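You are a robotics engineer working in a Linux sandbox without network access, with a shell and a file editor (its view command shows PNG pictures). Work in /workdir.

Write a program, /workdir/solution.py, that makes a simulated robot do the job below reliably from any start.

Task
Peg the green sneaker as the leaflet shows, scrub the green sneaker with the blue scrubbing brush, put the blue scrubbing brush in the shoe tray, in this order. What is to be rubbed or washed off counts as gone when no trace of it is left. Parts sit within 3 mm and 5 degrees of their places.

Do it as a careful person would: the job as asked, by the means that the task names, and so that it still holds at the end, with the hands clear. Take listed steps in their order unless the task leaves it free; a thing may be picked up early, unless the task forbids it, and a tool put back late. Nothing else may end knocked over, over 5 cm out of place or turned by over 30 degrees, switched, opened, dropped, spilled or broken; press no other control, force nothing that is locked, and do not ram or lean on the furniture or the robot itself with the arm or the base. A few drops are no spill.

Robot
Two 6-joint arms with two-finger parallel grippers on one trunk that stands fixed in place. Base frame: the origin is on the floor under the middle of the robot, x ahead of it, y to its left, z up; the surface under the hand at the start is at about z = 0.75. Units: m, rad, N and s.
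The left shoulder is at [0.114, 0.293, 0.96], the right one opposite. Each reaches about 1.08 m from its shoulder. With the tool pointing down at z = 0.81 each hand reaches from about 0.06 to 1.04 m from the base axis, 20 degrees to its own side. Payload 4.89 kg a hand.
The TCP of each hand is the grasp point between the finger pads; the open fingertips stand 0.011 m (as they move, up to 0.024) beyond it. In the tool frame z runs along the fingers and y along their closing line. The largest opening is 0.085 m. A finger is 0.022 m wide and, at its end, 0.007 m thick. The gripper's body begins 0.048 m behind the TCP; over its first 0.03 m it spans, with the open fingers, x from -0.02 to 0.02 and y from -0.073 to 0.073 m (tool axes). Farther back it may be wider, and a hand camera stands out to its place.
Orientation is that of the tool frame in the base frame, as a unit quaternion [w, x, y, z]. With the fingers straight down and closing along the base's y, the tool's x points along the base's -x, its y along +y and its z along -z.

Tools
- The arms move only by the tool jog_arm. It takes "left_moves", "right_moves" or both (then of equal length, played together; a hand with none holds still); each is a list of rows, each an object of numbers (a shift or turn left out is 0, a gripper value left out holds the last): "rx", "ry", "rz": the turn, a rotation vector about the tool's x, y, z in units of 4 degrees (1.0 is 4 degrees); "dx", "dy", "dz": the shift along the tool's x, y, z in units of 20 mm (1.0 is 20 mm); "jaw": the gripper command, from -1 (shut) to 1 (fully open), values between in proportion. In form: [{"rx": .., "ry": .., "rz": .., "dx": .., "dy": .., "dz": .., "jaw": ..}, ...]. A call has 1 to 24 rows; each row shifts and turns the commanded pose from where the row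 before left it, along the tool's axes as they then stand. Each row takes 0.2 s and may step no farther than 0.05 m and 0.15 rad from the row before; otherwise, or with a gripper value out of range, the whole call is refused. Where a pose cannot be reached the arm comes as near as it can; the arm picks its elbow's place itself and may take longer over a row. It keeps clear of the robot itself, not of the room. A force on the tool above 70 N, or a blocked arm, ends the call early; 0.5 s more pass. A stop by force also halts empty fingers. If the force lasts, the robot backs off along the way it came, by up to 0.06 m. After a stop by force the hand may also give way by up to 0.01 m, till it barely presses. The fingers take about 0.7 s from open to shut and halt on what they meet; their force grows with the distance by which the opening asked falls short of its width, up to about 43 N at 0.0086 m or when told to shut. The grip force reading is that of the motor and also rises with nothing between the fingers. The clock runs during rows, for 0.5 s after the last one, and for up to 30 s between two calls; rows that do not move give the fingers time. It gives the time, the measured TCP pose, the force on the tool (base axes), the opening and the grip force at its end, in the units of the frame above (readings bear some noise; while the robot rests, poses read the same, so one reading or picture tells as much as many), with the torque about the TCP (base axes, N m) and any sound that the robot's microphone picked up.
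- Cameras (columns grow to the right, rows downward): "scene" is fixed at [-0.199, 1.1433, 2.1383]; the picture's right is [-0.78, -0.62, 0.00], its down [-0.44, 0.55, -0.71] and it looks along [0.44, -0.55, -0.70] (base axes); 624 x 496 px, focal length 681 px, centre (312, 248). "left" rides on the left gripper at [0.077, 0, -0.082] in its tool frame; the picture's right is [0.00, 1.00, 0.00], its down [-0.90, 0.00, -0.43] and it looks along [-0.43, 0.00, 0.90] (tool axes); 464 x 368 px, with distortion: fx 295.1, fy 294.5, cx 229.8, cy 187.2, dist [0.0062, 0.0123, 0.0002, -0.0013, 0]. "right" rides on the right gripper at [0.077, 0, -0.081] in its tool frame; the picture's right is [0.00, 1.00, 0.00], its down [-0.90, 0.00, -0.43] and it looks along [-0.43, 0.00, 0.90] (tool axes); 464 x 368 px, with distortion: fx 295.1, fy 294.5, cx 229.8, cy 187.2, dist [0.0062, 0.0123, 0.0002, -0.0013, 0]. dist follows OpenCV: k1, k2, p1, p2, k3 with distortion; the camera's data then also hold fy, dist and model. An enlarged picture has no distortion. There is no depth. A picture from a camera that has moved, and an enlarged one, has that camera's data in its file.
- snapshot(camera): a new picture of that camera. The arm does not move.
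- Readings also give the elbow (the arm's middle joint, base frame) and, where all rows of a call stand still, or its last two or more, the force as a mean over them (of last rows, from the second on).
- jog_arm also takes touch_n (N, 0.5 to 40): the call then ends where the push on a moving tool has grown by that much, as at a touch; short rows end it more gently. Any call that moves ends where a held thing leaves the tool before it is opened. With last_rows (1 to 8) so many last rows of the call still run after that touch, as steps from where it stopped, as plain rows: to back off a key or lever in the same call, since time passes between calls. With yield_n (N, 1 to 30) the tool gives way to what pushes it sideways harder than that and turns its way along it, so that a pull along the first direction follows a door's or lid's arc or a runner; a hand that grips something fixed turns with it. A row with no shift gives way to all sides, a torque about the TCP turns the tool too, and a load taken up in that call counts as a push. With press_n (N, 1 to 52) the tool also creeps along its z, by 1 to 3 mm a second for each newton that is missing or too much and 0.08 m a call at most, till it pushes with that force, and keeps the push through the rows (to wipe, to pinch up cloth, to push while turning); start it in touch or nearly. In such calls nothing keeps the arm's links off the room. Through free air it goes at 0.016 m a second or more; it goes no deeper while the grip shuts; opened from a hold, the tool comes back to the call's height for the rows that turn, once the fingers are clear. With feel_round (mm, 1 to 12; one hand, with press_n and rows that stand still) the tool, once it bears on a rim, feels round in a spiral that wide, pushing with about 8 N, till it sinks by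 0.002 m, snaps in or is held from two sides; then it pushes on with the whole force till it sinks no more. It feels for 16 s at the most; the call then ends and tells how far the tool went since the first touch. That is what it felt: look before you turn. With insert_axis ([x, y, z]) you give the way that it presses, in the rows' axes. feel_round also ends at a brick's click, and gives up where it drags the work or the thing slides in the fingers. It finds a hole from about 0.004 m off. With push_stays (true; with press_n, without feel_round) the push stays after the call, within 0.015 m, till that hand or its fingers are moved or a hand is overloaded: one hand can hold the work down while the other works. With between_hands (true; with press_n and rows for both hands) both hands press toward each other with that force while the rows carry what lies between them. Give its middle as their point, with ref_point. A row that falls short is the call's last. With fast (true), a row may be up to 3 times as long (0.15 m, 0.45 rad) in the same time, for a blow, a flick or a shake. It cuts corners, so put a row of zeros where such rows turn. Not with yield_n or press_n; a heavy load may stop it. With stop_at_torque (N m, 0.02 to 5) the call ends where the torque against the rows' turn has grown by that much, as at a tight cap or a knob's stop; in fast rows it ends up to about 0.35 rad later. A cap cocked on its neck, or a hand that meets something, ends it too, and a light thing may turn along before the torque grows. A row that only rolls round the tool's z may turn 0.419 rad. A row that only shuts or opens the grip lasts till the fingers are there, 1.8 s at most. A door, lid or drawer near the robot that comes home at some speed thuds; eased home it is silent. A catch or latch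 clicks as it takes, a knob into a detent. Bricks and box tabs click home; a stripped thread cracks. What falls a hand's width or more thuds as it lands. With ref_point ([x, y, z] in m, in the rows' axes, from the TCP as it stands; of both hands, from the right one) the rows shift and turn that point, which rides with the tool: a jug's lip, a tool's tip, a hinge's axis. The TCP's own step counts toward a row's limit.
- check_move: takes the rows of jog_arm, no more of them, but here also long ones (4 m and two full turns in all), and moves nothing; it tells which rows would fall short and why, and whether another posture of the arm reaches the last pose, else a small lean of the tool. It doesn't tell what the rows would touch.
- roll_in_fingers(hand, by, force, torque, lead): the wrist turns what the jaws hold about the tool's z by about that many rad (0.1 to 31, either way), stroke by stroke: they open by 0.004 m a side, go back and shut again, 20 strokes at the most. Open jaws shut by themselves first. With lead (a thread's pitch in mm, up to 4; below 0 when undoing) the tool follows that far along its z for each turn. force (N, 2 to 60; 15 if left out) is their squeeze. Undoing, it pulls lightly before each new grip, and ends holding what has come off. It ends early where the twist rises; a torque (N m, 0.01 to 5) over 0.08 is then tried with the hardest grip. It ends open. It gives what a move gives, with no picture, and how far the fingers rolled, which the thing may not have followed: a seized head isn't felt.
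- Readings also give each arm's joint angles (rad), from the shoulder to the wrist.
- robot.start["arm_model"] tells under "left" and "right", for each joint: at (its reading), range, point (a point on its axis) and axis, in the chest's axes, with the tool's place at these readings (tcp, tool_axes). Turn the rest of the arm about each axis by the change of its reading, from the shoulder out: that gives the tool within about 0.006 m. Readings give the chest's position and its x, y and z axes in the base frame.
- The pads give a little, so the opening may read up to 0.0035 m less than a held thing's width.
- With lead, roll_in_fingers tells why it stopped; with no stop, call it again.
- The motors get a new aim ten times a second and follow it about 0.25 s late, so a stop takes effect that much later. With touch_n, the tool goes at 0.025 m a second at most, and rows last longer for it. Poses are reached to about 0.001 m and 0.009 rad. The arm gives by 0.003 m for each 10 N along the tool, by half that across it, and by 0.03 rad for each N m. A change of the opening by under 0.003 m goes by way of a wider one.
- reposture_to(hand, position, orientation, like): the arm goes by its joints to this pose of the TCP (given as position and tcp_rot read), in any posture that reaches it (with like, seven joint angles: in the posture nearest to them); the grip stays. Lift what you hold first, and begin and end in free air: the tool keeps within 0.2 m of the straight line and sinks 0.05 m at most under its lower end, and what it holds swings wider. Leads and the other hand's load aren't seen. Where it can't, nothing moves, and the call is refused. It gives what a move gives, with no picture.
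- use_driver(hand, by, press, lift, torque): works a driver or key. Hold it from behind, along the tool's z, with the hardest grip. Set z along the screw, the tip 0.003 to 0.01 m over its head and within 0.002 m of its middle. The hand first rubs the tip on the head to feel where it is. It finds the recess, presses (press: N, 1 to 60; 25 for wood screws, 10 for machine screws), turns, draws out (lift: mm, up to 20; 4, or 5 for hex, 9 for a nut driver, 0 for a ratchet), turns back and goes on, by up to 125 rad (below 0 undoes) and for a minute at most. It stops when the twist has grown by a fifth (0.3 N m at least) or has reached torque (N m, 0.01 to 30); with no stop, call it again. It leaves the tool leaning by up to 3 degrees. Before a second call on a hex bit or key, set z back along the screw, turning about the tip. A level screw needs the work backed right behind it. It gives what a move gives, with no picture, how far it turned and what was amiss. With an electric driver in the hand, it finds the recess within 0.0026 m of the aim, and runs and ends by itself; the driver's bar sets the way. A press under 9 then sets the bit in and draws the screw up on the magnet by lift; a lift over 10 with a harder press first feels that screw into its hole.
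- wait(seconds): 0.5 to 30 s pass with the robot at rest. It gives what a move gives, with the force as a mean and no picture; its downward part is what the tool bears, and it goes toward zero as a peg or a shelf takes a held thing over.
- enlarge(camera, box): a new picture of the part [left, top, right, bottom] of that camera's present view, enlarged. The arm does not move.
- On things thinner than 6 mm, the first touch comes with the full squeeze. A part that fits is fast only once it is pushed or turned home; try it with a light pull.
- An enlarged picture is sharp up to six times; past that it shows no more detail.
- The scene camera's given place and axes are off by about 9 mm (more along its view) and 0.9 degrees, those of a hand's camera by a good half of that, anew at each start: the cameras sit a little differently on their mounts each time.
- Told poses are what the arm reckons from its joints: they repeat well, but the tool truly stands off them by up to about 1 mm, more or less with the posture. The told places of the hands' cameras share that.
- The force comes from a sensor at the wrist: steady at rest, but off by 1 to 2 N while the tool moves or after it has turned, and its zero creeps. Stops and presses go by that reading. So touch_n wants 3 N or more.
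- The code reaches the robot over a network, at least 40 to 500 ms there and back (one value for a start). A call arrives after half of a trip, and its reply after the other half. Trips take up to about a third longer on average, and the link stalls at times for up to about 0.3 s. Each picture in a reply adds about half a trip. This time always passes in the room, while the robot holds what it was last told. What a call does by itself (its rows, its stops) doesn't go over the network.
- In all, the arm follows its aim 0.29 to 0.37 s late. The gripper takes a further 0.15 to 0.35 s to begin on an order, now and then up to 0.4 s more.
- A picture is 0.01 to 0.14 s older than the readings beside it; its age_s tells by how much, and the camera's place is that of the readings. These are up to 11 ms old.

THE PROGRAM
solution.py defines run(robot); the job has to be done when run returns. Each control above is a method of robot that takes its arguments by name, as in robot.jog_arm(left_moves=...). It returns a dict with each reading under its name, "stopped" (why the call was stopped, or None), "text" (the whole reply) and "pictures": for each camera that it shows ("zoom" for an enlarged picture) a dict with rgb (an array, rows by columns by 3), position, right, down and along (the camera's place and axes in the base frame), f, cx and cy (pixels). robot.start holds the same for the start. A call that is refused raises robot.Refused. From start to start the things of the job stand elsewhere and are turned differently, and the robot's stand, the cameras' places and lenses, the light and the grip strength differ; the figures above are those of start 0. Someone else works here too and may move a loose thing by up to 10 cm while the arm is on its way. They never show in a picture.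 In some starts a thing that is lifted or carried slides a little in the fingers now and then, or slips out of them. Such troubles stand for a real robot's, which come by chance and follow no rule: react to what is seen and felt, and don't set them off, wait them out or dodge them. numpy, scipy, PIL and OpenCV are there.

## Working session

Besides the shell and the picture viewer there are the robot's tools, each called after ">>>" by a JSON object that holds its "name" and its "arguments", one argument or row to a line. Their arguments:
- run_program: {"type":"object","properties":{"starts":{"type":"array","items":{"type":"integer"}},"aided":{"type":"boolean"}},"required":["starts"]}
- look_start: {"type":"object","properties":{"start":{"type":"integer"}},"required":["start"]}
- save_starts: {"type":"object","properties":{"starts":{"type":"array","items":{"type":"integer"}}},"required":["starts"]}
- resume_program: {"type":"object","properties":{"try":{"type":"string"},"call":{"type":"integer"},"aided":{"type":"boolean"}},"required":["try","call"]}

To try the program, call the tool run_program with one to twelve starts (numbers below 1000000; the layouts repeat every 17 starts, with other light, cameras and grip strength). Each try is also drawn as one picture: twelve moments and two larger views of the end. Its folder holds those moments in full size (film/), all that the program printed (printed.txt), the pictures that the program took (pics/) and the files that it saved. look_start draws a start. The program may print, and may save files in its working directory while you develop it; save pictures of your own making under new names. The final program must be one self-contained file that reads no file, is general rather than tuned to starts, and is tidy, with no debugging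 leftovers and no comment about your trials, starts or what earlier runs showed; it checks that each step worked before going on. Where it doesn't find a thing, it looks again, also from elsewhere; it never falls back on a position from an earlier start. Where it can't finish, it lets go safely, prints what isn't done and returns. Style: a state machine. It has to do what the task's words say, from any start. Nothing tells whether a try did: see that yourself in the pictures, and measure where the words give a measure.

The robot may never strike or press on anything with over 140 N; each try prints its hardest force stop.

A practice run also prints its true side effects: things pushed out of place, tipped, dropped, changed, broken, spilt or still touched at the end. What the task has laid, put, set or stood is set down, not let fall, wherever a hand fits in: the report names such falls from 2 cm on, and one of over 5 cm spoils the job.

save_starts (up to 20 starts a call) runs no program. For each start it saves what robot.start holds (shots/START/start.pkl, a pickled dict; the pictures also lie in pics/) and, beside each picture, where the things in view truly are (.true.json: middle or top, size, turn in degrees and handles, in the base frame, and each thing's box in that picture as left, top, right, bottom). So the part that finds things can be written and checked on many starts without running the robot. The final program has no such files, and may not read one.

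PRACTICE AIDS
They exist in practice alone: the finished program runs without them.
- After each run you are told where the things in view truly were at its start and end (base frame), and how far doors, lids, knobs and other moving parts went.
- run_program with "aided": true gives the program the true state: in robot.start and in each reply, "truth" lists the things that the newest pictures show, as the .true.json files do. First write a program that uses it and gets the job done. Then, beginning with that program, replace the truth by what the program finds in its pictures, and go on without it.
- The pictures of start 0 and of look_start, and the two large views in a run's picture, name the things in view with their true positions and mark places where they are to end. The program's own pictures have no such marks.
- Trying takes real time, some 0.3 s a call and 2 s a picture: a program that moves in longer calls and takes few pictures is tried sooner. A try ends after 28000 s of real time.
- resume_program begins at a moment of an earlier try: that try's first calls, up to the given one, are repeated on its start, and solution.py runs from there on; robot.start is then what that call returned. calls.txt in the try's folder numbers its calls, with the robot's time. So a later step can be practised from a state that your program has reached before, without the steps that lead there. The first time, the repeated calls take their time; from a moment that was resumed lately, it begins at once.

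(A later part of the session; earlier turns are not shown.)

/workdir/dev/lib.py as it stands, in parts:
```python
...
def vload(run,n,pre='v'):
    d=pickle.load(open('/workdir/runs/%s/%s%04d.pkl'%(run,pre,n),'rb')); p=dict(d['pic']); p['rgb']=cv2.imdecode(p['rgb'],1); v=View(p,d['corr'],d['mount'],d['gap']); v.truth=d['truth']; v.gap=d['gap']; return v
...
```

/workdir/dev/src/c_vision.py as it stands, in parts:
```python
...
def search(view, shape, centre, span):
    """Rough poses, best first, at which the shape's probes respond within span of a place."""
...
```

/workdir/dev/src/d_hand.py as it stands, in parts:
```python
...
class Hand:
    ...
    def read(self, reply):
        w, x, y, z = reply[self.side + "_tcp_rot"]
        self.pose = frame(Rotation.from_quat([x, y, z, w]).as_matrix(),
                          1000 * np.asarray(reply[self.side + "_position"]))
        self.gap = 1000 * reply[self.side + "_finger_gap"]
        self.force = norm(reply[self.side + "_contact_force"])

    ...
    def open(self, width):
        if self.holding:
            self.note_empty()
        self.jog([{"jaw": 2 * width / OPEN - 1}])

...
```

>>> {"name": "run_program", "arguments": {
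  "starts": [100,110,111,112,113,114,115,116]
}}

```text
start 100: the program ran to its end; ended at 453 s after 289 calls; force stops 0; side effects: none; picture: runs/047_start100/film.png
truly, at the start (base frame, m): scrubbing cradle middle [0.665, 0.165, 0.779], turned -90.0 degrees; rest bar middle [0.83, 0.272, 0.763], turned -2.0 degrees; rest bar middle [0.884, 0.27, 0.763], turned -2.0 degrees; holding peg middle [0.938, 0.333, 0.802], turned -92.0 degrees; holding peg middle [0.936, 0.268, 0.802], turned -92.0 degrees; holding peg middle [0.933, 0.203, 0.802], turned -92.0 degrees; green sneaker middle [0.71, 0.504, 0.804], turned 0.0 degrees; blue scrubbing brush middle [0.569, -0.286, 0.765], turned 91.0 degrees; new stud middle [0.628, 0.673, 0.776], turned -90.0 degrees
truly, at the end (base frame, m): scrubbing cradle middle [0.665, 0.165, 0.779], turned -90.0 degrees; rest bar middle [0.664, 0.115, 0.763], turned 90.0 degrees; rest bar middle [0.665, 0.266, 0.763], turned 90.0 degrees; holding peg middle [0.643, 0.332, 0.801], turned 156.0 degrees; holding peg middle [0.936, 0.268, 0.802], turned -93.0 degrees; green sneaker middle [0.667, 0.179, 0.821], turned -87.0 degrees; blue scrubbing brush middle [0.569, -0.286, 0.765], turned 91.0 degrees; shoe tray top [0.709, 0.504, 0.754], turned -90.0 degrees; new stud middle [0.628, 0.673, 0.776], turned -90.0 degrees
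truly, parts that move: soap pump slides from 0 (shut) to 10 (open) mm: -0 at the start, -0 to -0 on the way, -0 at the end
Setback in set_peg: the left hand lost what it held
Setback in set_peg: the left hand lost what it held
Setback in retrieve_peg: something is in the left hand's way
Setback in retrieve_peg: what has fallen wasn't seen
Setback in retrieve_peg: what has fallen wasn't seen
Setback in retrieve_peg: what has fallen wasn't seen
Setback in retrieve_peg: the left hand can't get where it has to
Not done: pegging the sneaker; scrubbing the sneaker; putting the brush in the tray

start 110: the program ran to its end; ended at 764 s after 387 calls; force stops 0; side effects: none; picture: runs/047_start110/film.png
truly, at the start (base frame, m): scrubbing cradle middle [0.615, 0.065, 0.779], turned -90.0 degrees; rest bar middle [0.781, 0.17, 0.763], turned 0.0 degrees; rest bar middle [0.835, 0.17, 0.763], turned 0.0 degrees; holding peg middle [0.887, 0.235, 0.802], turned -90.0 degrees; holding peg middle [0.887, 0.17, 0.802], turned -90.0 degrees; holding peg middle [0.887, 0.105, 0.802], turned -90.0 degrees; green sneaker middle [0.66, 0.396, 0.804], turned 0.0 degrees; blue scrubbing brush middle [0.589, -0.453, 0.765], turned -111.0 degrees; worn stud middle [0.593, 0.763, 0.91], turned -90.0 degrees; worn stud middle [0.643, 0.763, 0.91], turned -90.0 degrees; new stud middle [0.578, 0.573, 0.776], turned -90.0 degrees; new stud middle [0.632, 0.573, 0.776], turned -90.0 degrees; new stud middle [0.578, 0.627, 0.776], turned -90.0 degrees; new stud middle [0.632, 0.627, 0.776], turned -90.0 degrees; stud block middle [0.605, 0.6, 0.759], turned -90.0 degrees; shoe tray middle [0.66, 0.395, 0.756], turned -90.0 degrees
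truly, at the end (base frame, m): scrubbing cradle middle [0.615, 0.065, 0.779], turned -90.0 degrees; rest bar middle [0.614, 0.014, 0.763], turned 90.0 degrees; holding peg middle [0.66, 0.06, 0.801], turned 44.0 degrees; holding peg middle [0.56, -0.099, 0.8], turned 78.0 degrees; holding peg middle [0.593, 0.228, 0.8], turned 36.0 degrees; green sneaker middle [0.613, 0.065, 0.822], turned -90.0 degrees; blue scrubbing brush middle [0.587, -0.456, 0.765], turned -111.0 degrees; shoe tray top [0.659, 0.397, 0.754], turned -90.0 degrees; new stud middle [0.632, 0.573, 0.776], turned -90.0 degrees; stud block middle [0.605, 0.6, 0.759], turned -90.0 degrees; shoe tray middle [0.659, 0.397, 0.756], turned -90.0 degrees
truly, parts that move: soap pump slides from 0 (shut) to 10 (open) mm: -0 at the start, -0 to -0 on the way, -0 at the end; white cleaner spray button slides from 0 (shut) to 4 (open) mm: -0 at the start, -0 to -0 on the way, -0 at the end
Setback in set_peg: the left hand lost what it held
Setback in retrieve_peg: the left hand lost what it held
Setback in stand_peg: the left hand lost what it held
Setback in set_peg: the left hand lost what it held
Setback in hand_over: the right hand lost what it held
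Setback in retrieve_brush: something is in the left hand's way
Setback in retrieve_brush: something is in the left hand's way
Setback in retrieve_brush: something is in the left hand's way
Setback in retrieve_brush: something is in the left hand's way
Setback in retrieve_brush: something is in the left hand's way
Not done: scrubbing the sneaker; putting the brush in the tray

start 111: the program ran to its end; ended at 488 s after 293 calls; force stops 0; side effects: none; picture: runs/047_start111/film.png
truly, at the start (base frame, m): scrubbing cradle middle [0.551, 0.167, 0.779], turned -90.0 degrees; rest bar middle [0.727, 0.246, 0.763], turned -176.0 degrees; rest bar middle [0.795, 0.27, 0.763], turned 1.0 degrees; holding peg middle [0.847, 0.336, 0.802], turned -89.0 degrees; holding peg middle [0.847, 0.271, 0.802], turned -89.0 degrees; holding peg middle [0.848, 0.206, 0.802], turned -89.0 degrees; green sneaker middle [0.593, 0.52, 0.804], turned -1.0 degrees; blue scrubbing brush middle [0.539, -0.353, 0.765], turned -111.0 degrees; black-bristled shoe brush middle [0.731, 0.07, 0.768], turned -108.0 degrees; brass wire brush middle [0.722, -0.101, 0.76], turned -83.0 degrees; right red sneaker middle [0.685, -0.196, 0.801], turned -41.0 degrees; black detail brush middle [0.745, -0.124, 0.76], turned -85.0 degrees; new stud middle [0.528, 0.673, 0.776], turned -90.0 degrees; blue-bristled block brush middle [0.808, -0.117, 0.767], turned 170.0 degrees; shoe tray middle [0.593, 0.519, 0.756], turned -91.0 degrees; new stud middle [0.582, 0.673, 0.776], turned -90.0 degrees
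truly, at the end (base frame, m): scrubbing cradle middle [0.551, 0.167, 0.779], turned -90.0 degrees; rest bar middle [0.551, 0.116, 0.763], turned -90.0 degrees; rest bar middle [0.551, 0.267, 0.763], turned 90.0 degrees; holding peg middle [0.689, 0.17, 0.761], turned -19.0 degrees; holding peg middle [0.848, 0.271, 0.802], turned -89.0 degrees; holding peg middle [0.528, 0.33, 0.8], turned -103.0 degrees; green sneaker middle [0.548, 0.167, 0.822], turned -90.0 degrees; blue scrubbing brush middle [0.539, -0.353, 0.765], turned -111.0 degrees; shoe tray top [0.592, 0.521, 0.754], turned -91.0 degrees; black-bristled shoe brush middle [0.731, 0.07, 0.768], turned -108.0 degrees; brass wire brush middle [0.722, -0.101, 0.76], turned -83.0 degrees; right red sneaker middle [0.685, -0.196, 0.801], turned -41.0 degrees; black detail brush middle [0.745, -0.124, 0.76], turned -85.0 degrees; new stud middle [0.528, 0.673, 0.776], turned -90.0 degrees; blue-bristled block brush middle [0.808, -0.117, 0.767], turned 170.0 degrees; shoe tray middle [0.592, 0.521, 0.756], turned -91.0 degrees
truly, parts that move: soap pump slides from 0 (shut) to 10 (open) mm: -0 at the start, -0 to -0 on the way, -0 at the end
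Setback in set_peg: the left hand lost what it held
Setback in set_peg: the left hand lost what it held
Setback in retrieve_peg: the left hand met something on its way down
Setback in retrieve_peg: the left hand met something on its way down
Setback in retrieve_peg: the left hand met something on its way down
Setback in retrieve_peg: the left hand met something on its way down
Setback in retrieve_peg: the left hand met something on its way down
Not done: pegging the sneaker; scrubbing the sneaker; putting the brush in the tray

start 112: the program ran to its end; ended at 673 s after 409 calls; force stops 0; side effects: scrub brush on the floor; scrub brush was dropped, not set down; picture: runs/047_start112/film.png
truly, at the start (base frame, m): scrubbing cradle middle [0.665, 0.015, 0.779], turned -90.0 degrees; rest bar middle [0.83, 0.125, 0.763], turned 0.0 degrees; rest bar middle [0.884, 0.125, 0.763], turned 0.0 degrees; holding peg middle [0.936, 0.189, 0.802], turned -90.0 degrees; holding peg middle [0.936, 0.124, 0.802], turned -90.0 degrees; holding peg middle [0.936, 0.059, 0.802], turned -90.0 degrees; green sneaker middle [0.71, 0.346, 0.804], turned 0.0 degrees; blue scrubbing brush middle [0.615, -0.479, 0.765], turned -100.0 degrees; new stud middle [0.628, 0.523, 0.776], turned -90.0 degrees; worn stud middle [0.643, 0.713, 0.91], turned -90.0 degrees; new stud middle [0.628, 0.577, 0.776], turned -90.0 degrees; new stud middle [0.682, 0.523, 0.776], turned -90.0 degrees
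truly, at the end (base frame, m): scrubbing cradle middle [0.665, 0.015, 0.779], turned -90.0 degrees; rest bar middle [0.665, -0.036, 0.763], turned 90.0 degrees; holding peg middle [0.71, 0.011, 0.801], turned 55.0 degrees; holding peg middle [0.611, -0.149, 0.8], turned 128.0 degrees; holding peg middle [0.643, 0.178, 0.8], turned 70.0 degrees; green sneaker middle [0.663, 0.016, 0.822], turned -90.0 degrees; shoe tray top [0.709, 0.347, 0.754], turned -90.0 degrees; new stud middle [0.628, 0.523, 0.776], turned -90.0 degrees; new stud middle [0.628, 0.577, 0.776], turned -90.0 degrees; new stud middle [0.682, 0.523, 0.776], turned -90.0 degrees
truly, parts that move: soap pump slides from 0 (shut) to 10 (open) mm: -0 at the start, -0 to -0 on the way, -0 at the end; white cleaner spray button slides from 0 (shut) to 4 (open) mm: -0 at the start, -0 to -0 on the way, -0 at the end
Setback in set_peg: the left hand lost what it held
Setback in set_peg: the left hand lost what it held
Setback in hand_over: the right hand lost what it held
Setback in retrieve_brush: what has fallen wasn't seen
Setback in retrieve_brush: what has fallen wasn't seen
Setback in retrieve_brush: what has fallen wasn't seen
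Setback in retrieve_brush: what has fallen wasn't seen
Setback in retrieve_brush: what has fallen wasn't seen
Not done: scrubbing the sneaker; putting the brush in the tray

start 113: the program ran to its end; ended at 493 s after 298 calls; force stops 0; side effects: none; picture: runs/047_start113/film.png
truly, at the start (base frame, m): scrubbing cradle middle [0.588, 0.075, 0.779], turned -90.0 degrees; rest bar middle [0.769, 0.173, 0.763], turned -3.0 degrees; rest bar middle [0.823, 0.17, 0.763], turned -3.0 degrees; holding peg middle [0.878, 0.231, 0.802], turned -93.0 degrees; holding peg middle [0.875, 0.167, 0.802], turned -93.0 degrees; holding peg middle [0.871, 0.102, 0.802], turned -93.0 degrees; green sneaker middle [0.652, 0.401, 0.804], turned 180.0 degrees; blue scrubbing brush middle [0.594, -0.424, 0.765], turned -86.0 degrees; shoe tray top [0.651, 0.402, 0.754], turned 90.0 degrees; new stud middle [0.578, 0.573, 0.776], turned -90.0 degrees; worn stud middle [0.643, 0.763, 0.91], turned -90.0 degrees; new stud middle [0.632, 0.573, 0.776], turned -90.0 degrees; new stud middle [0.578, 0.627, 0.776], turned -90.0 degrees; shoe tray middle [0.651, 0.402, 0.756], turned 90.0 degrees; new stud middle [0.632, 0.627, 0.776], turned -90.0 degrees; stud block middle [0.605, 0.6, 0.759], turned -90.0 degrees
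truly, at the end (base frame, m): scrubbing cradle middle [0.588, 0.075, 0.779], turned -90.0 degrees; rest bar middle [0.588, 0.023, 0.763], turned 90.0 degrees; holding peg middle [0.878, 0.231, 0.802], turned -93.0 degrees; holding peg middle [0.75, -0.074, 0.761], turned 171.0 degrees; holding peg middle [0.565, 0.237, 0.8], turned 54.0 degrees; green sneaker middle [0.584, 0.075, 0.822], turned -91.0 degrees; blue scrubbing brush middle [0.594, -0.424, 0.765], turned -86.0 degrees; shoe tray top [0.653, 0.399, 0.754], turned 90.0 degrees; new stud middle [0.578, 0.573, 0.776], turned -90.0 degrees; new stud middle [0.632, 0.573, 0.776], turned -90.0 degrees; shoe tray middle [0.653, 0.399, 0.756], turned 90.0 degrees; stud block middle [0.605, 0.6, 0.759], turned -90.0 degrees
truly, parts that move: soap pump slides from 0 (shut) to 10 (open) mm: -0 at the start, -0 to -0 on the way, -0 at the end; white cleaner spray button slides from 0 (shut) to 4 (open) mm: -0 at the start, -0 to -0 on the way, -0 at the end
Setback in set_peg: the left hand lost what it held
Setback in set_peg: the left hand lost what it held
Setback in retrieve_peg: the left hand met something on its way down
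Setback in retrieve_peg: the left hand met something on its way down
Setback in retrieve_peg: the left hand met something on its way down
Setback in retrieve_peg: the left hand shut to 0 mm, not on the thing
Setback in retrieve_peg: the left hand met something on its way down
Not done: pegging the sneaker; scrubbing the sneaker; putting the brush in the tray

start 114: the program ran to its end; ended at 592 s after 381 calls; force stops 0; side effects: scrub brush on the floor; scrub brush was dropped, not set down; picture: runs/047_start114/film.png
truly, at the start (base frame, m): scrubbing cradle middle [0.557, 0.119, 0.779], turned -88.0 degrees; rest bar middle [0.731, 0.22, 0.763], turned 0.0 degrees; rest bar middle [0.785, 0.22, 0.763], turned 0.0 degrees; holding peg middle [0.837, 0.285, 0.802], turned -90.0 degrees; holding peg middle [0.837, 0.22, 0.802], turned -90.0 degrees; holding peg middle [0.837, 0.155, 0.802], turned -90.0 degrees; green sneaker middle [0.604, 0.448, 0.804], turned 2.0 degrees; blue scrubbing brush middle [0.537, -0.401, 0.765], turned -108.0 degrees; new stud middle [0.528, 0.623, 0.776], turned -90.0 degrees; new stud middle [0.582, 0.623, 0.776], turned -90.0 degrees; new stud middle [0.528, 0.677, 0.776], turned -90.0 degrees; black-bristled shoe brush middle [0.731, 0.019, 0.768], turned -108.0 degrees; shoe tray middle [0.604, 0.447, 0.756], turned -88.0 degrees; new stud middle [0.582, 0.677, 0.776], turned -90.0 degrees; stud block middle [0.555, 0.65, 0.759], turned -90.0 degrees; right red sneaker middle [0.685, -0.247, 0.801], turned -41.0 degrees
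truly, at the end (base frame, m): scrubbing cradle middle [0.557, 0.119, 0.779], turned -88.0 degrees; rest bar middle [0.558, 0.069, 0.763], turned 92.0 degrees; rest bar middle [0.554, 0.22, 0.763], turned 92.0 degrees; holding peg middle [0.602, 0.116, 0.801], turned 54.0 degrees; holding peg middle [0.508, -0.046, 0.8], turned 149.0 degrees; holding peg middle [0.529, 0.281, 0.8], turned 149.0 degrees; green sneaker middle [0.554, 0.121, 0.822], turned -88.0 degrees; shoe tray top [0.603, 0.449, 0.754], turned -88.0 degrees; new stud middle [0.528, 0.623, 0.776], turned -90.0 degrees; new stud middle [0.582, 0.623, 0.776], turned -90.0 degrees; new stud middle [0.528, 0.677, 0.776], turned -90.0 degrees; black-bristled shoe brush middle [0.733, 0.019, 0.768], turned -110.0 degrees; shoe tray middle [0.603, 0.449, 0.756], turned -88.0 degrees; new stud middle [0.582, 0.677, 0.776], turned -90.0 degrees; stud block middle [0.555, 0.65, 0.759], turned -90.0 degrees; right red sneaker middle [0.685, -0.247, 0.801], turned -41.0 degrees
truly, parts that move: soap pump slides from 0 (shut) to 10 (open) mm: -0 at the start, -0 to -0 on the way, -0 at the end; white cleaner spray button slides from 0 (shut) to 4 (open) mm: -0 at the start, -0 to -0 on the way, -0 at the end
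Setback in set_peg: the left hand lost what it held
Setback in set_peg: the left hand lost what it held
Setback in hand_over: the right hand lost what it held
Setback in retrieve_brush: what has fallen wasn't seen
Setback in retrieve_brush: what has fallen wasn't seen
Setback in retrieve_brush: what has fallen wasn't seen
Setback in retrieve_brush: what has fallen wasn't seen
Setback in retrieve_brush: what has fallen wasn't seen
Not done: scrubbing the sneaker; putting the brush in the tray

start 115: the program ran to its end; ended at 829 s after 473 calls; force stops 0; side effects: scrub brush on the floor; scrub brush was dropped, not set down; picture: runs/047_start115/film.png
truly, at the start (base frame, m): scrubbing cradle middle [0.615, 0.015, 0.779], turned -90.0 degrees; rest bar middle [0.777, 0.12, 0.763], turned -3.0 degrees; rest bar middle [0.831, 0.118, 0.763], turned -3.0 degrees; holding peg middle [0.886, 0.181, 0.802], turned -93.0 degrees; holding peg middle [0.883, 0.116, 0.802], turned -93.0 degrees; holding peg middle [0.88, 0.051, 0.802], turned -93.0 degrees; green sneaker middle [0.652, 0.368, 0.804], turned 1.0 degrees; blue scrubbing brush middle [0.573, -0.48, 0.765], turned -109.0 degrees; new stud middle [0.578, 0.523, 0.776], turned -90.0 degrees; new stud middle [0.578, 0.577, 0.776], turned -90.0 degrees; new stud middle [0.632, 0.523, 0.776], turned -90.0 degrees; stud block middle [0.605, 0.55, 0.759], turned -90.0 degrees; shoe tray middle [0.653, 0.367, 0.756], turned -89.0 degrees; new stud middle [0.632, 0.577, 0.776], turned -90.0 degrees
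truly, at the end (base frame, m): scrubbing cradle middle [0.615, 0.015, 0.779], turned -90.0 degrees; rest bar middle [0.615, -0.036, 0.763], turned 90.0 degrees; rest bar middle [0.615, 0.115, 0.763], turned 90.0 degrees; holding peg middle [0.66, 0.01, 0.801], turned 49.0 degrees; holding peg middle [0.56, -0.149, 0.8], turned 12.0 degrees; holding peg middle [0.593, 0.178, 0.8], turned 162.0 degrees; green sneaker middle [0.613, 0.014, 0.822], turned -90.0 degrees; blue scrubbing brush middle [0.433, -0.109, 0.017], turned 102.0 degrees; shoe tray top [0.651, 0.369, 0.754], turned -89.0 degrees; new stud middle [0.578, 0.523, 0.776], turned -90.0 degrees; new stud middle [0.578, 0.577, 0.776], turned -90.0 degrees; new stud middle [0.632, 0.523, 0.776], turned -90.0 degrees; stud block middle [0.605, 0.55, 0.759], turned -90.0 degrees; shoe tray middle [0.651, 0.369, 0.756], turned -89.0 degrees; new stud middle [0.632, 0.577, 0.776], turned -90.0 degrees
truly, parts that move: soap pump slides from 0 (shut) to 10 (open) mm: -0 at the start, -0 to -0 on the way, -0 at the end; white cleaner spray button slides from 0 (shut) to 4 (open) mm: -0 at the start, -0 to -0 on the way, -0 at the end
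Setback in take_bar: the left hand met something on its way down
Setback in take_bar: the left hand met something on its way down
Setback in set_peg: the left hand lost what it held
Setback in stand_peg: the left hand lost what it held
Setback in set_peg: the left hand lost what it held
Setback in set_peg: the left hand lost what it held
Setback in hand_over: the right hand lost what it held
Setback in retrieve_brush: what has fallen wasn't seen
Setback in retrieve_brush: what has fallen wasn't seen
Setback in retrieve_brush: what has fallen wasn't seen
Setback in retrieve_brush: what has fallen wasn't seen
Setback in retrieve_brush: what has fallen wasn't seen
Not done: scrubbing the sneaker; putting the brush in the tray

start 116: the program ran to its end; ended at 419 s after 226 calls; force stops 0; side effects: none; picture: runs/047_start116/film.png
truly, at the start (base frame, m): scrubbing cradle middle [0.592, 0.016, 0.779], turned -90.0 degrees; rest bar middle [0.754, 0.121, 0.763], turned -1.0 degrees; rest bar middle [0.808, 0.12, 0.763], turned -1.0 degrees; holding peg middle [0.86, 0.184, 0.802], turned -91.0 degrees; holding peg middle [0.86, 0.119, 0.802], turned -91.0 degrees; holding peg middle [0.859, 0.054, 0.802], turned -91.0 degrees; green sneaker middle [0.655, 0.354, 0.804], turned -2.0 degrees; blue scrubbing brush middle [0.589, -0.503, 0.765], turned -111.0 degrees; worn stud middle [0.593, 0.713, 0.91], turned -90.0 degrees; worn stud middle [0.643, 0.713, 0.91], turned -90.0 degrees; new stud middle [0.632, 0.523, 0.776], turned -90.0 degrees; new stud middle [0.578, 0.523, 0.776], turned -90.0 degrees; new stud middle [0.632, 0.577, 0.776], turned -90.0 degrees; new stud middle [0.578, 0.577, 0.776], turned -90.0 degrees; stud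 block middle [0.605, 0.55, 0.759], turned -90.0 degrees; rugby boot middle [0.619, 0.792, 0.859], turned -90.0 degrees
truly, at the end (base frame, m): scrubbing cradle middle [0.592, 0.016, 0.779], turned -90.0 degrees; rest bar middle [0.591, -0.035, 0.763], turned 90.0 degrees; holding peg middle [0.86, 0.184, 0.802], turned -91.0 degrees; holding peg middle [0.859, 0.119, 0.802], turned -91.0 degrees; holding peg middle [0.564, 0.199, 0.778], turned -61.0 degrees; green sneaker middle [0.586, 0.016, 0.821], turned -89.0 degrees; blue scrubbing brush middle [0.589, -0.503, 0.765], turned -111.0 degrees; shoe tray top [0.654, 0.356, 0.754], turned -92.0 degrees; new stud middle [0.578, 0.523, 0.776], turned -90.0 degrees; new stud middle [0.578, 0.577, 0.776], turned -90.0 degrees; stud block middle [0.605, 0.55, 0.759], turned -90.0 degrees; shoe tray middle [0.654, 0.356, 0.756], turned -92.0 degrees; iron boot jack middle [0.62, 0.81, 0.82], turned -90.0 degrees; beige rag middle [0.894, 0.492, 0.765], its own corners [[0.9, 0.516, 0.753], [1.029, 0.501, 0.759], [0.851, 0.362, 0.788], [0.793, 0.576, 0.755]], 57% lying open
truly, parts that move: soap pump slides from 0 (shut) to 10 (open) mm: -0 at the start, -0 to -0 on the way, -0 at the end; white cleaner spray button slides from 0 (shut) to 4 (open) mm: -0 at the start, -0 to -0 on the way, -0 at the end
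Setback in set_bar: the left hand lost what it held
Setback in set_peg: the left hand lost what it held
Setback in retrieve_peg: the left hand met something on its way down
Setback in retrieve_peg: the left hand met something on its way down
Setback in retrieve_peg: the left hand met something on its way down
Setback in retrieve_peg: the left hand met something on its way down
Setback in retrieve_peg: the left hand met something on its way down
Not done: pegging the sneaker; scrubbing the sneaker; putting the brush in the tray
```

```bash
cd /workdir/dev; cat > slips.py <<'E'
import glob,re,collections
tot=collections.Counter(); lost=collections.Counter()
for f in sorted(glob.glob('/workdir/runs/0*/log.txt')):
    L=open(f).read().splitlines()
    if not L or 'STATE survey' not in L[0]: continue
    st=None; lift=0; forced=False; ev=[]; t0=0; seq=''
    for l in L:
        m=re.search(r'STATE (\w+)',l)
        if m: st=m[1]
        m=re.search(r'jog (\w) 1 +-1\.0 .*gap ([\d.]+)',l)
        if m and float(m[2])>0.01: lift+=1; t0=float(l.split()[1]); kind=st; tot[st]+=1; forced=False
        if 'FORCED' in l: forced=True
        if 'SETBACK' in l and 'lost what' in l:
            if forced: forced=False
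            else: ev.append('%s#%d+%.0fs'%(st,lift,float(l.split()[1])-t0)); lost[kind]+=1
    if ev: print(f.split('/')[3],lift,*ev)
for k in tot: print(k,lost[k],'/',tot[k])
E
python slips.py
```

```text
022_start43 3 set_bar#3+8s
022_start45 3 set_bar#1+7s
023_start45 3 set_bar#1+5s
024_start45 11 set_bar#1+6s
029_start43 12 set_peg#6+6s
039_start71 14 set_bar#1+5s retrieve_bar#2+2s
042_start77 11 set_bar#1+5s
042_start81 12 set_bar#1+3s
043_start88 7 set_bar#5+8s
043_start90 13 lay_sneaker#6+12s
044_start85 11 retrieve_peg#7+1s
044_start93 11 take_bar#3+1s
045_start101 10 take_bar#2+3s
045_start103 13 lay_sneaker#4+4s lay_sneaker#5+7s
045_start105 7 set_peg#7+5s
045_start106 10 set_bar#1+4s
047_start110 17 retrieve_peg#6+2s stand_peg#8+15s
047_start115 17 stand_peg#10+2s set_peg#12+8s
047_start116 7 set_bar#3+4s
bars 0 / 11
lay_sneaker 0 / 3
take_bar 12 / 238
take_sneaker 3 / 135
take_peg 3 / 184
take_brush 0 / 42
hand_over 0 / 36
retrieve_bar 1 / 11
retrieve_brush 0 / 7
retrieve_peg 2 / 35
stand_peg 2 / 17
set_bar 0 / 1
```

```bash
cd /workdir/dev; for s in 100 111 113 116 110; do echo $s; ./st 047_start$s | cut -c1-900 | tr ' ' '\n' | grep "retrieve\|stand" | tr '\n' ' '; echo; done
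```

```text
100
116:retrieve_peg 160:retrieve_peg 179:retrieve_peg 210:retrieve_peg 241:retrieve_peg 272:retrieve_peg 
111
132:retrieve_peg 147:retrieve_peg 153:stand_peg 216:retrieve_peg 231:retrieve_peg 246:retrieve_peg 261:retrieve_peg 
113
132:retrieve_peg 147:retrieve_peg 153:stand_peg 217:retrieve_peg 232:retrieve_peg 247:retrieve_peg 262:retrieve_peg 
116
65:retrieve_bar 149:retrieve_peg 164:retrieve_peg 179:retrieve_peg 194:retrieve_peg 209:retrieve_peg 
110
116:retrieve_peg 133:retrieve_peg 150:retrieve_peg 156:stand_peg 170:retrieve_peg 187:retrieve_peg 193:stand_peg 256:retrieve_peg 273:retrieve_peg 279:stand_peg 363:retrieve_br 
```

```bash
cd /workdir/dev; ./py <<E
import os,re
ims=[]
for r,n in (('047_start100',160),('047_start111',216),('047_start113',217),('047_start116',149)):
    vs=sorted(int(f[1:5]) for f in os.listdir('/workdir/runs/'+r) if re.match(r'v\d+',f)); vs=[k for k in vs if k>n][1:3]
    for k in vs:
        v=vload(r,k); im=v.rgb.copy(); cv2.putText(im,'%s %d'%(r[-3:],k),(3,12),0,0.45,(255,255,0)); ims.append(im)
im=np.vstack([np.hstack(ims[0::2]),np.hstack(ims[1::2])]); cv2.imwrite('/tmp/m.png',im[...,::-1])
E
for a in "100 160 180" "111 216 280" "113 217 285" "116 149 226"; do set -- $a; echo == $1; W=150 ./lg 047_start$1 $2 $3 | grep "touch_n\|SETB" | cut -c1-150; done
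```

```text
== 100
 173 267.0 SETBACK something is in the left hand's way
== 111
 226 369.0 jog l 12 {'touch_n': 5} [677.8 136.6 793.6] F [-0.4,-0.6,1.5] M [0.09,0.0,0.02] gap 0.036 0.7 row 11 (left touch 
 226 369.0 SETBACK the left hand met something on its way down
 241 394.2 jog l 13 {'touch_n': 5} [677.8 136.5 793.6] F [-0.1,0.5,1.1] M [-0.02,0.04,0.0] gap 0.036 0.5 row 12 (left touch 
 241 394.2 SETBACK the left hand met something on its way down
 256 419.4 jog l 13 {'touch_n': 5} [678.2 136.1 793.8] F [0.1,0.4,1.2] M [-0.03,0.12,0.01] gap 0.036 0.8 row 12 (left touch 
 256 419.4 SETBACK the left hand met something on its way down
 271 446.4 jog l 13 {'touch_n': 5} [677.7 136.4 793.8] F [-0.6,0.0,1.3] M [0.01,0.04,0.03] gap 0.036 0.1 row 12 (left touch 
 271 446.4 SETBACK the left hand met something on its way down
== 113
 227 374.3 jog l 12 {'touch_n': 5} [744.8 -52.5 809.1] F [-0.4,0.3,1.5] M [0.0,-0.04,-0.01] gap 0.0359 0.0 row 8 (left touch 
 227 374.3 SETBACK the left hand met something on its way down
 242 398.3 jog l 13 {'touch_n': 5} [741. -66.1 808.5] F [0.6,-0.3,0.4] M [0.04,0.09,0.0] gap 0.0359 0.1 row 9 (left touch 
 242 398.3 SETBACK the left hand met something on its way down
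 257 422.2 jog l 13 {'touch_n': 5} [748.1 -39. 809.3] F [0.2,-0.1,0.2] M [0.01,0.04,0.01] gap 0.0359 0.2 row 9 (left touch 
 257 422.2 SETBACK the left hand met something on its way down
 273 451.1 jog l 13 {'touch_n': 5} [733.8 -46.7 777.7] F [-0.5,-0.2,0.5] M [0.06,-0.06,0.0] gap 0.0803 0.2 
 275 455.3 SETBACK the left hand shut to 0 mm,not on the thing
== 116
 159 303.1 jog l 13 {'touch_n': 5} [553.9 185.6 847.4] F [0.6,3.3,-0.3] M [-0.01,0.03,-0.14] gap 0.0808 0.1 row 3 (left touch 
 159 303.1 SETBACK the left hand met something on its way down
 174 328.2 jog l 13 {'touch_n': 5} [554. 184.4 850.8] F [0.9,1.3,-0.5] M [0.12,-0.11,0.04] gap 0.0804 0.1 row 3 (left touch 
 174 328.2 SETBACK the left hand met something on its way down
 189 353.5 jog l 13 {'touch_n': 5} [554.6 185.1 844.6] F [0.8,1.0,0.3] M [0.12,-0.01,0.0] gap 0.0808 0.1 row 4 (left touch 
 189 353.5 SETBACK the left hand met something on its way down
 204 379.0 jog l 13 {'touch_n': 5} [554.5 185.4 845.5] F [1.4,2.4,-0.6] M [0.05,-0.05,-0.06] gap 0.0804 0.0 row 3 (left touch 
 204 379.0 SETBACK the left hand met something on its way down
 219 404.2 jog l 13 {'touch_n': 5} [554. 184.9 848.9] F [1.2,1.3,0.2] M [0.07,0.0,-0.02] gap 0.0804 0.0 row 3 (left touch 
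 219 404.2 SETBACK the left hand met something on its way down
```

View /tmp/m.png

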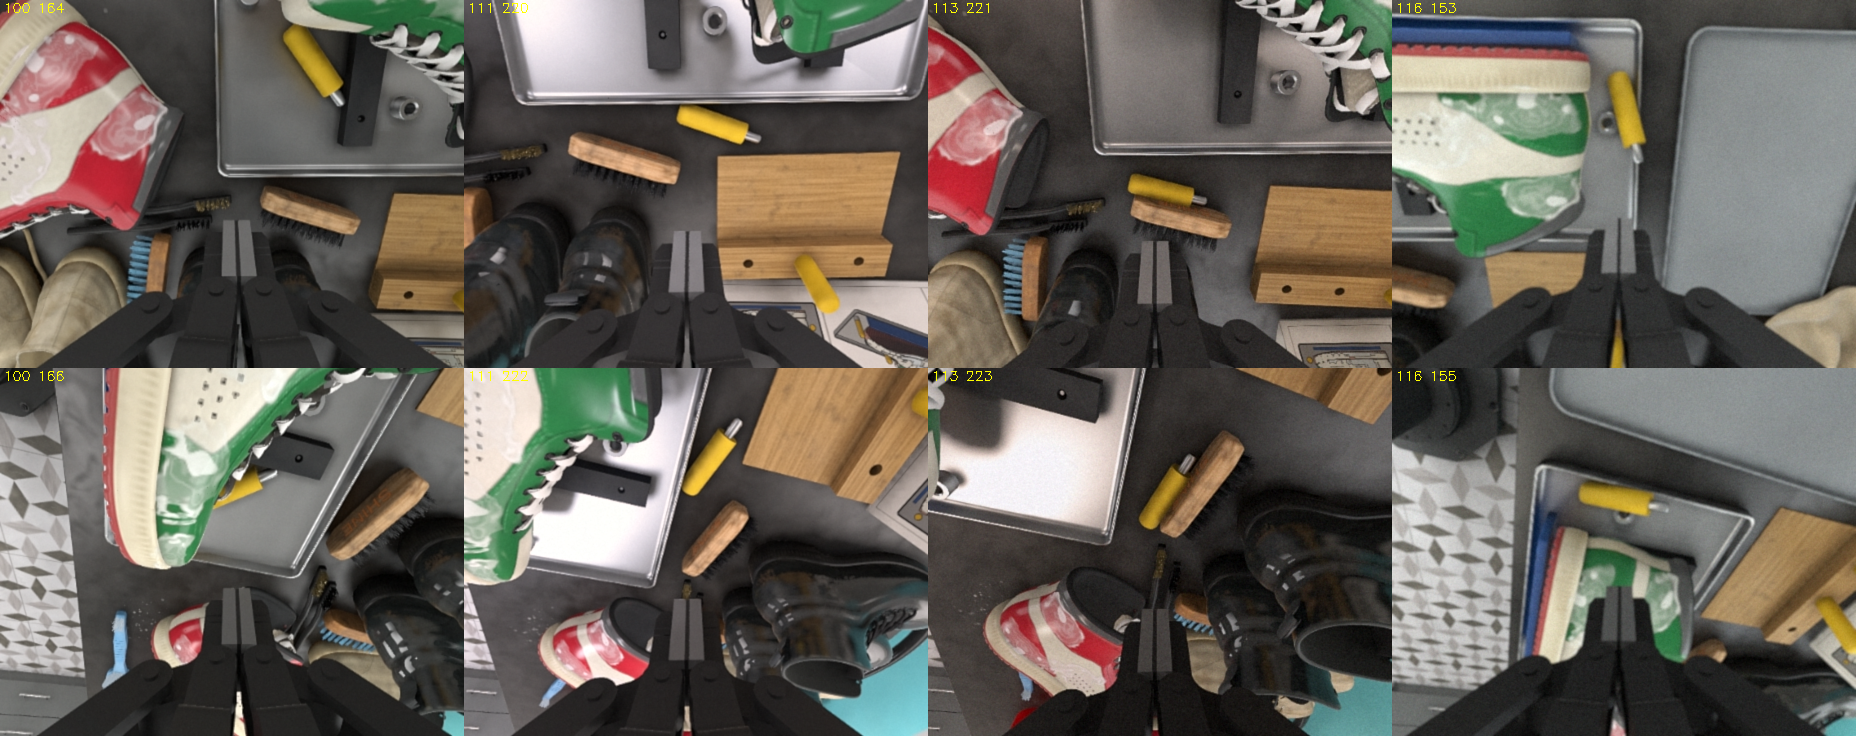

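```bash
cd /workdir/dev; W=260 ./lg 047_start110 358 376 | grep -v " fit " | cut -c1-260; echo; W=200 ./lg 047_start100 164 186 | grep -v " fit " | cut -c1-200; for s in 112 114 115; do grep -A1 FORCED ../runs/047_start$s/log.txt | tail -1 | cut -c1-80; done; grep -c leant ../runs/047*/log.txt | tr '\n' ' '
```

```text
 358 712.6 jog r 1 -1.0 [ 585.6 -459.8 774.6] F [-1.1,-0.4,0.1] M [0.06,-0.15,0.0] gap 0.0224 42.5 
 358 712.6 STATE hand_over
 358 712.6 FORCED DROP
 359 714.9 jog r 3 [ 585.5 -459.8 814.1] F [-0.7,-0.4,-0.2] M [0.06,-0.09,-0.02] gap 0.0389 0.1 
 360 716.7 jog r 1 -1.0 [ 585.5 -459.8 814.1] F [-0.8,-0.5,-0.4] M [0.06,-0.09,-0.03] gap 0.0 34.8 
 360 716.7 SETBACK the right hand lost what it held
 361 717.9 jog r 1 [ 585.5 -459.8 814.1] F [-0.6,-0.6,-0.3] M [0.07,-0.05,-0.03] gap 0.0 34.8 
 362 719.1 jog l 1 [ 668.6 396.3 1066.6] F [-8.2,-1.2,6.3] M [-0.05,-1.29,0.05] gap 0.0305 0.1 
 363 720.7 jog r 3 [ 585.2 -459.7 854. ] F [-0.6,-0.4,0.0] M [0.06,-0.08,-0.04] gap 0.0 34.2 
 363 720.7 STATE retrieve_brush
 364 724.1 jog r 12 [ 429.1 -561.1 1079.3] F [-3.4,-2.4,1.3] M [0.44,-0.53,0.02] gap 0.0 35.0 
 365 728.2 jog l 20 [ 617.4 -204.6 1058.5] F [-8.4,-0.9,6.6] M [-0.06,-1.31,0.06] gap 0.0305 0.1 
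 365 728.2 REACH 0.0,0.028,1.084,1.517,0.661] | left_elbow: [0.3572,0.1779,1.145] | left hand out of reach,approached as far as the arm can: row 15 (row 15: joint 3 at its end (1 is at the shoulder); short by 0.041 m and 0.0 rad) | right_position: [0.4293,-0.5
 366 728.2 askew 24 1.3s
 367 733.1 jog l 10 [ 566.9 -361.4 1032.1] F [-13.5,-0.7,7.3] M [-0.01,-1.8,0.54] gap 0.0305 0.2 
 367 733.1 REACH 0.0,0.031,1.461,1.466,-0.405] | left_elbow: [0.3239,0.125,1.114] | left hand out of reach,approached as far as the arm can: row 10 (row 10: joint 3 at its end (1 is at the shoulder); short by 0.01 m and 0.07 rad) | right_position: [0.4294,-0.5
 367 733.1 SETBACK something is in the left hand's way
 368 734.3 jog r 1 [ 429.4 -560.7 1079.3] F [-3.3,-2.5,1.7] M [0.45,-0.54,0.02] gap 0.0 34.4 
 369 735.5 jog l 1 [ 567.1 -361.3 1032.2] F [-13.8,-1.1,7.2] M [0.04,-1.85,0.54] gap 0.0305 0.0 
 369 735.5 STATE retrieve_brush
 370 736.7 jog r 1 [ 429.4 -560.7 1079.3] F [-3.4,-2.8,1.7] M [0.5,-0.55,0.02] gap 0.0 34.8 
 371 738.0 jog l 10 [ 566.7 -361.9 1032.2] F [-13.1,-0.9,8.6] M [0.09,-1.75,0.54] gap 0.0305 0.1 
 371 738.0 REACH 0.0,0.033,1.463,1.47,-0.387] | left_elbow: [0.3239,0.124,1.1141] | left hand out of reach,approached as far as the arm can: row 1 (row 1: joint 3 at its end (1 is at the shoulder); short by 0.01 m and 0.105 rad) | right_position: [0.4294,-0.56
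 371 738.0 SETBACK something is in the left hand's way
 372 739.2 jog r 1 [ 429.4 -560.7 1079.3] F [-3.3,-2.6,1.5] M [0.47,-0.53,0.01] gap 0.0 34.8 
 373 740.4 jog l 1 [ 566.7 -361.9 1032.1] F [-13.3,-1.0,8.8] M [0.1,-1.79,0.54] gap 0.0305 0.0 
 373 740.4 STATE retrieve_brush
 374 741.7 jog r 1 [ 429.4 -560.7 1079.3] F [-3.0,-2.8,1.3] M [0.51,-0.5,0.02] gap 0.0 34.7 
 375 742.9 jog l 10 [ 566.6 -362. 1032.1] F [-13.4,-0.7,7.7] M [0.01,-1.81,0.53] gap 0.0305 0.2 
 375 742.9 REACH 0.0,0.04,1.468,1.475,-0.368] | left_elbow: [0.3229,0.1239,1.1149] | left hand out of reach,approached as far as the arm can: row 1 (row 1: joint 3 at its end (1 is at the shoulder); short by 0.01 m and 0.105 rad) | right_position: [0.4294,-0.5
 375 742.9 SETBACK something is in the left hand's way
 376 744.1 jog r 1 [ 429.4 -560.7 1079.3] F [-3.4,-2.8,1.2] M [0.51,-0.55,0.0] gap 0.0 34.5 

 164 248.3 askew 24 0.4s
 165 251.6 jog l 10 [657.7 107.2 966.2] F [1.4,-4.6,2.0] M [0.68,0.2,-0.06] gap 0.0 30.1 
 167 253.8 jog l 6 [ 659.8 -10.9 1038.2] F [0.2,-1.6,-0.4] M [0.22,0.03,-0.05] gap 0.0 29.3 
 168 253.8 askew 20 0.4s
 169 257.0 jog l 10 [677.3 108.2 993.8] F [1.6,-6.8,2.4] M [0.96,0.17,-0.18] gap 0.0 29.8 
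 171 259.0 jog l 1 0.8823529411764706 [677.3 108. 993.8] F [1.8,-6.9,2.4] M [0.99,0.2,-0.2] gap 0.0804 0.1 
 172 264.5 jog l 24 [661.2 78.4 959.4] F [-1.5,7.7,-2.6] M [-0.85,-0.19,-0.11] gap 0.0804 0.0 
 173 267.0 jog l 9 [656.3 55.5 861.3] F [-5.6,-29.7,36.9] M [-1.61,1.15,1.25] gap 0.0832 5.5 
 173 267.0 SETBACK something is in the left hand's way
 174 268.7 jog r 1 [ 429.6 -560.3 1080.2] F [0.1,0.1,0.1] M [0.0,0.03,0.0] gap 0.0851 0.0 
 175 269.6 jog l 1 [655.8 55.5 859.8] F [-6.3,-29.9,35.6] M [-1.5,1.03,1.19] gap 0.0828 3.6 
 176 270.9 jog l 3 [655.6 70.8 880.3] F [-2.4,9.7,-3.8] M [-1.07,-0.17,0.17] gap 0.0804 0.3 
 177 272.0 jog l 2 [657.1 55.7 901.5] F [-2.2,9.5,-3.7] M [-1.06,-0.15,0.22] gap 0.0804 0.0 
 177 272.0 STATE check_pegs
 178 276.7 jog l 20 [ 603.4 176.7 1040.1] F [0.0,0.0,0.1] M [0.0,0.0,-0.03] gap 0.0804 0.1 
 179 276.7 STATE retrieve_peg
 180 279.4 jog l 8 [ 720.1 505.3 1066.8] F [0.6,0.5,-2.2] M [-0.04,0.08,0.01] gap 0.0804 0.0 
 182 282.8 jog l 12 [749.9 -15.2 978.1] F [0.6,0.8,-1.7] M [-0.08,0.1,0.01] gap 0.0804 0.1 
 183 282.8 askew 24 0.5s
 184 286.0 jog l 10 [646.6 95.6 986.6] F [1.7,-4.6,2.3] M [0.68,0.22,-0.05] gap 0.0804 0.1 
 186 288.3 jog l 6 [ 659.1 -11.4 1037.5] F [1.1,-1.2,0.3] M [0.17,0.14,-0.06] gap 0.0804 0.0 
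 320  554.5    jog r 7   [ 529.  -332.  1070.6] F [0.7, -2.1, -1.2] M [0.24, 0.0
 278  449.5    jog r 18   [ 530.5 -329.5 1069.4] F [-0.7, -1.0, -0.6] M [0.11, -
 368  667.1    jog r 17   [ 529.  -329.8 1069.7] F [-2.4, -0.6, 1.7] M [0.03, -0
../runs/047_start100/log.txt:0 ../runs/047_start110/log.txt:0 ../runs/047_start111/log.txt:0 ../runs/047_start112/log.txt:0 ../runs/047_start113/log.txt:0 ../runs/047_start114/log.txt:0 ../runs/047_start115/log.txt:0 ../runs/047_start116/log.txt:0 
```

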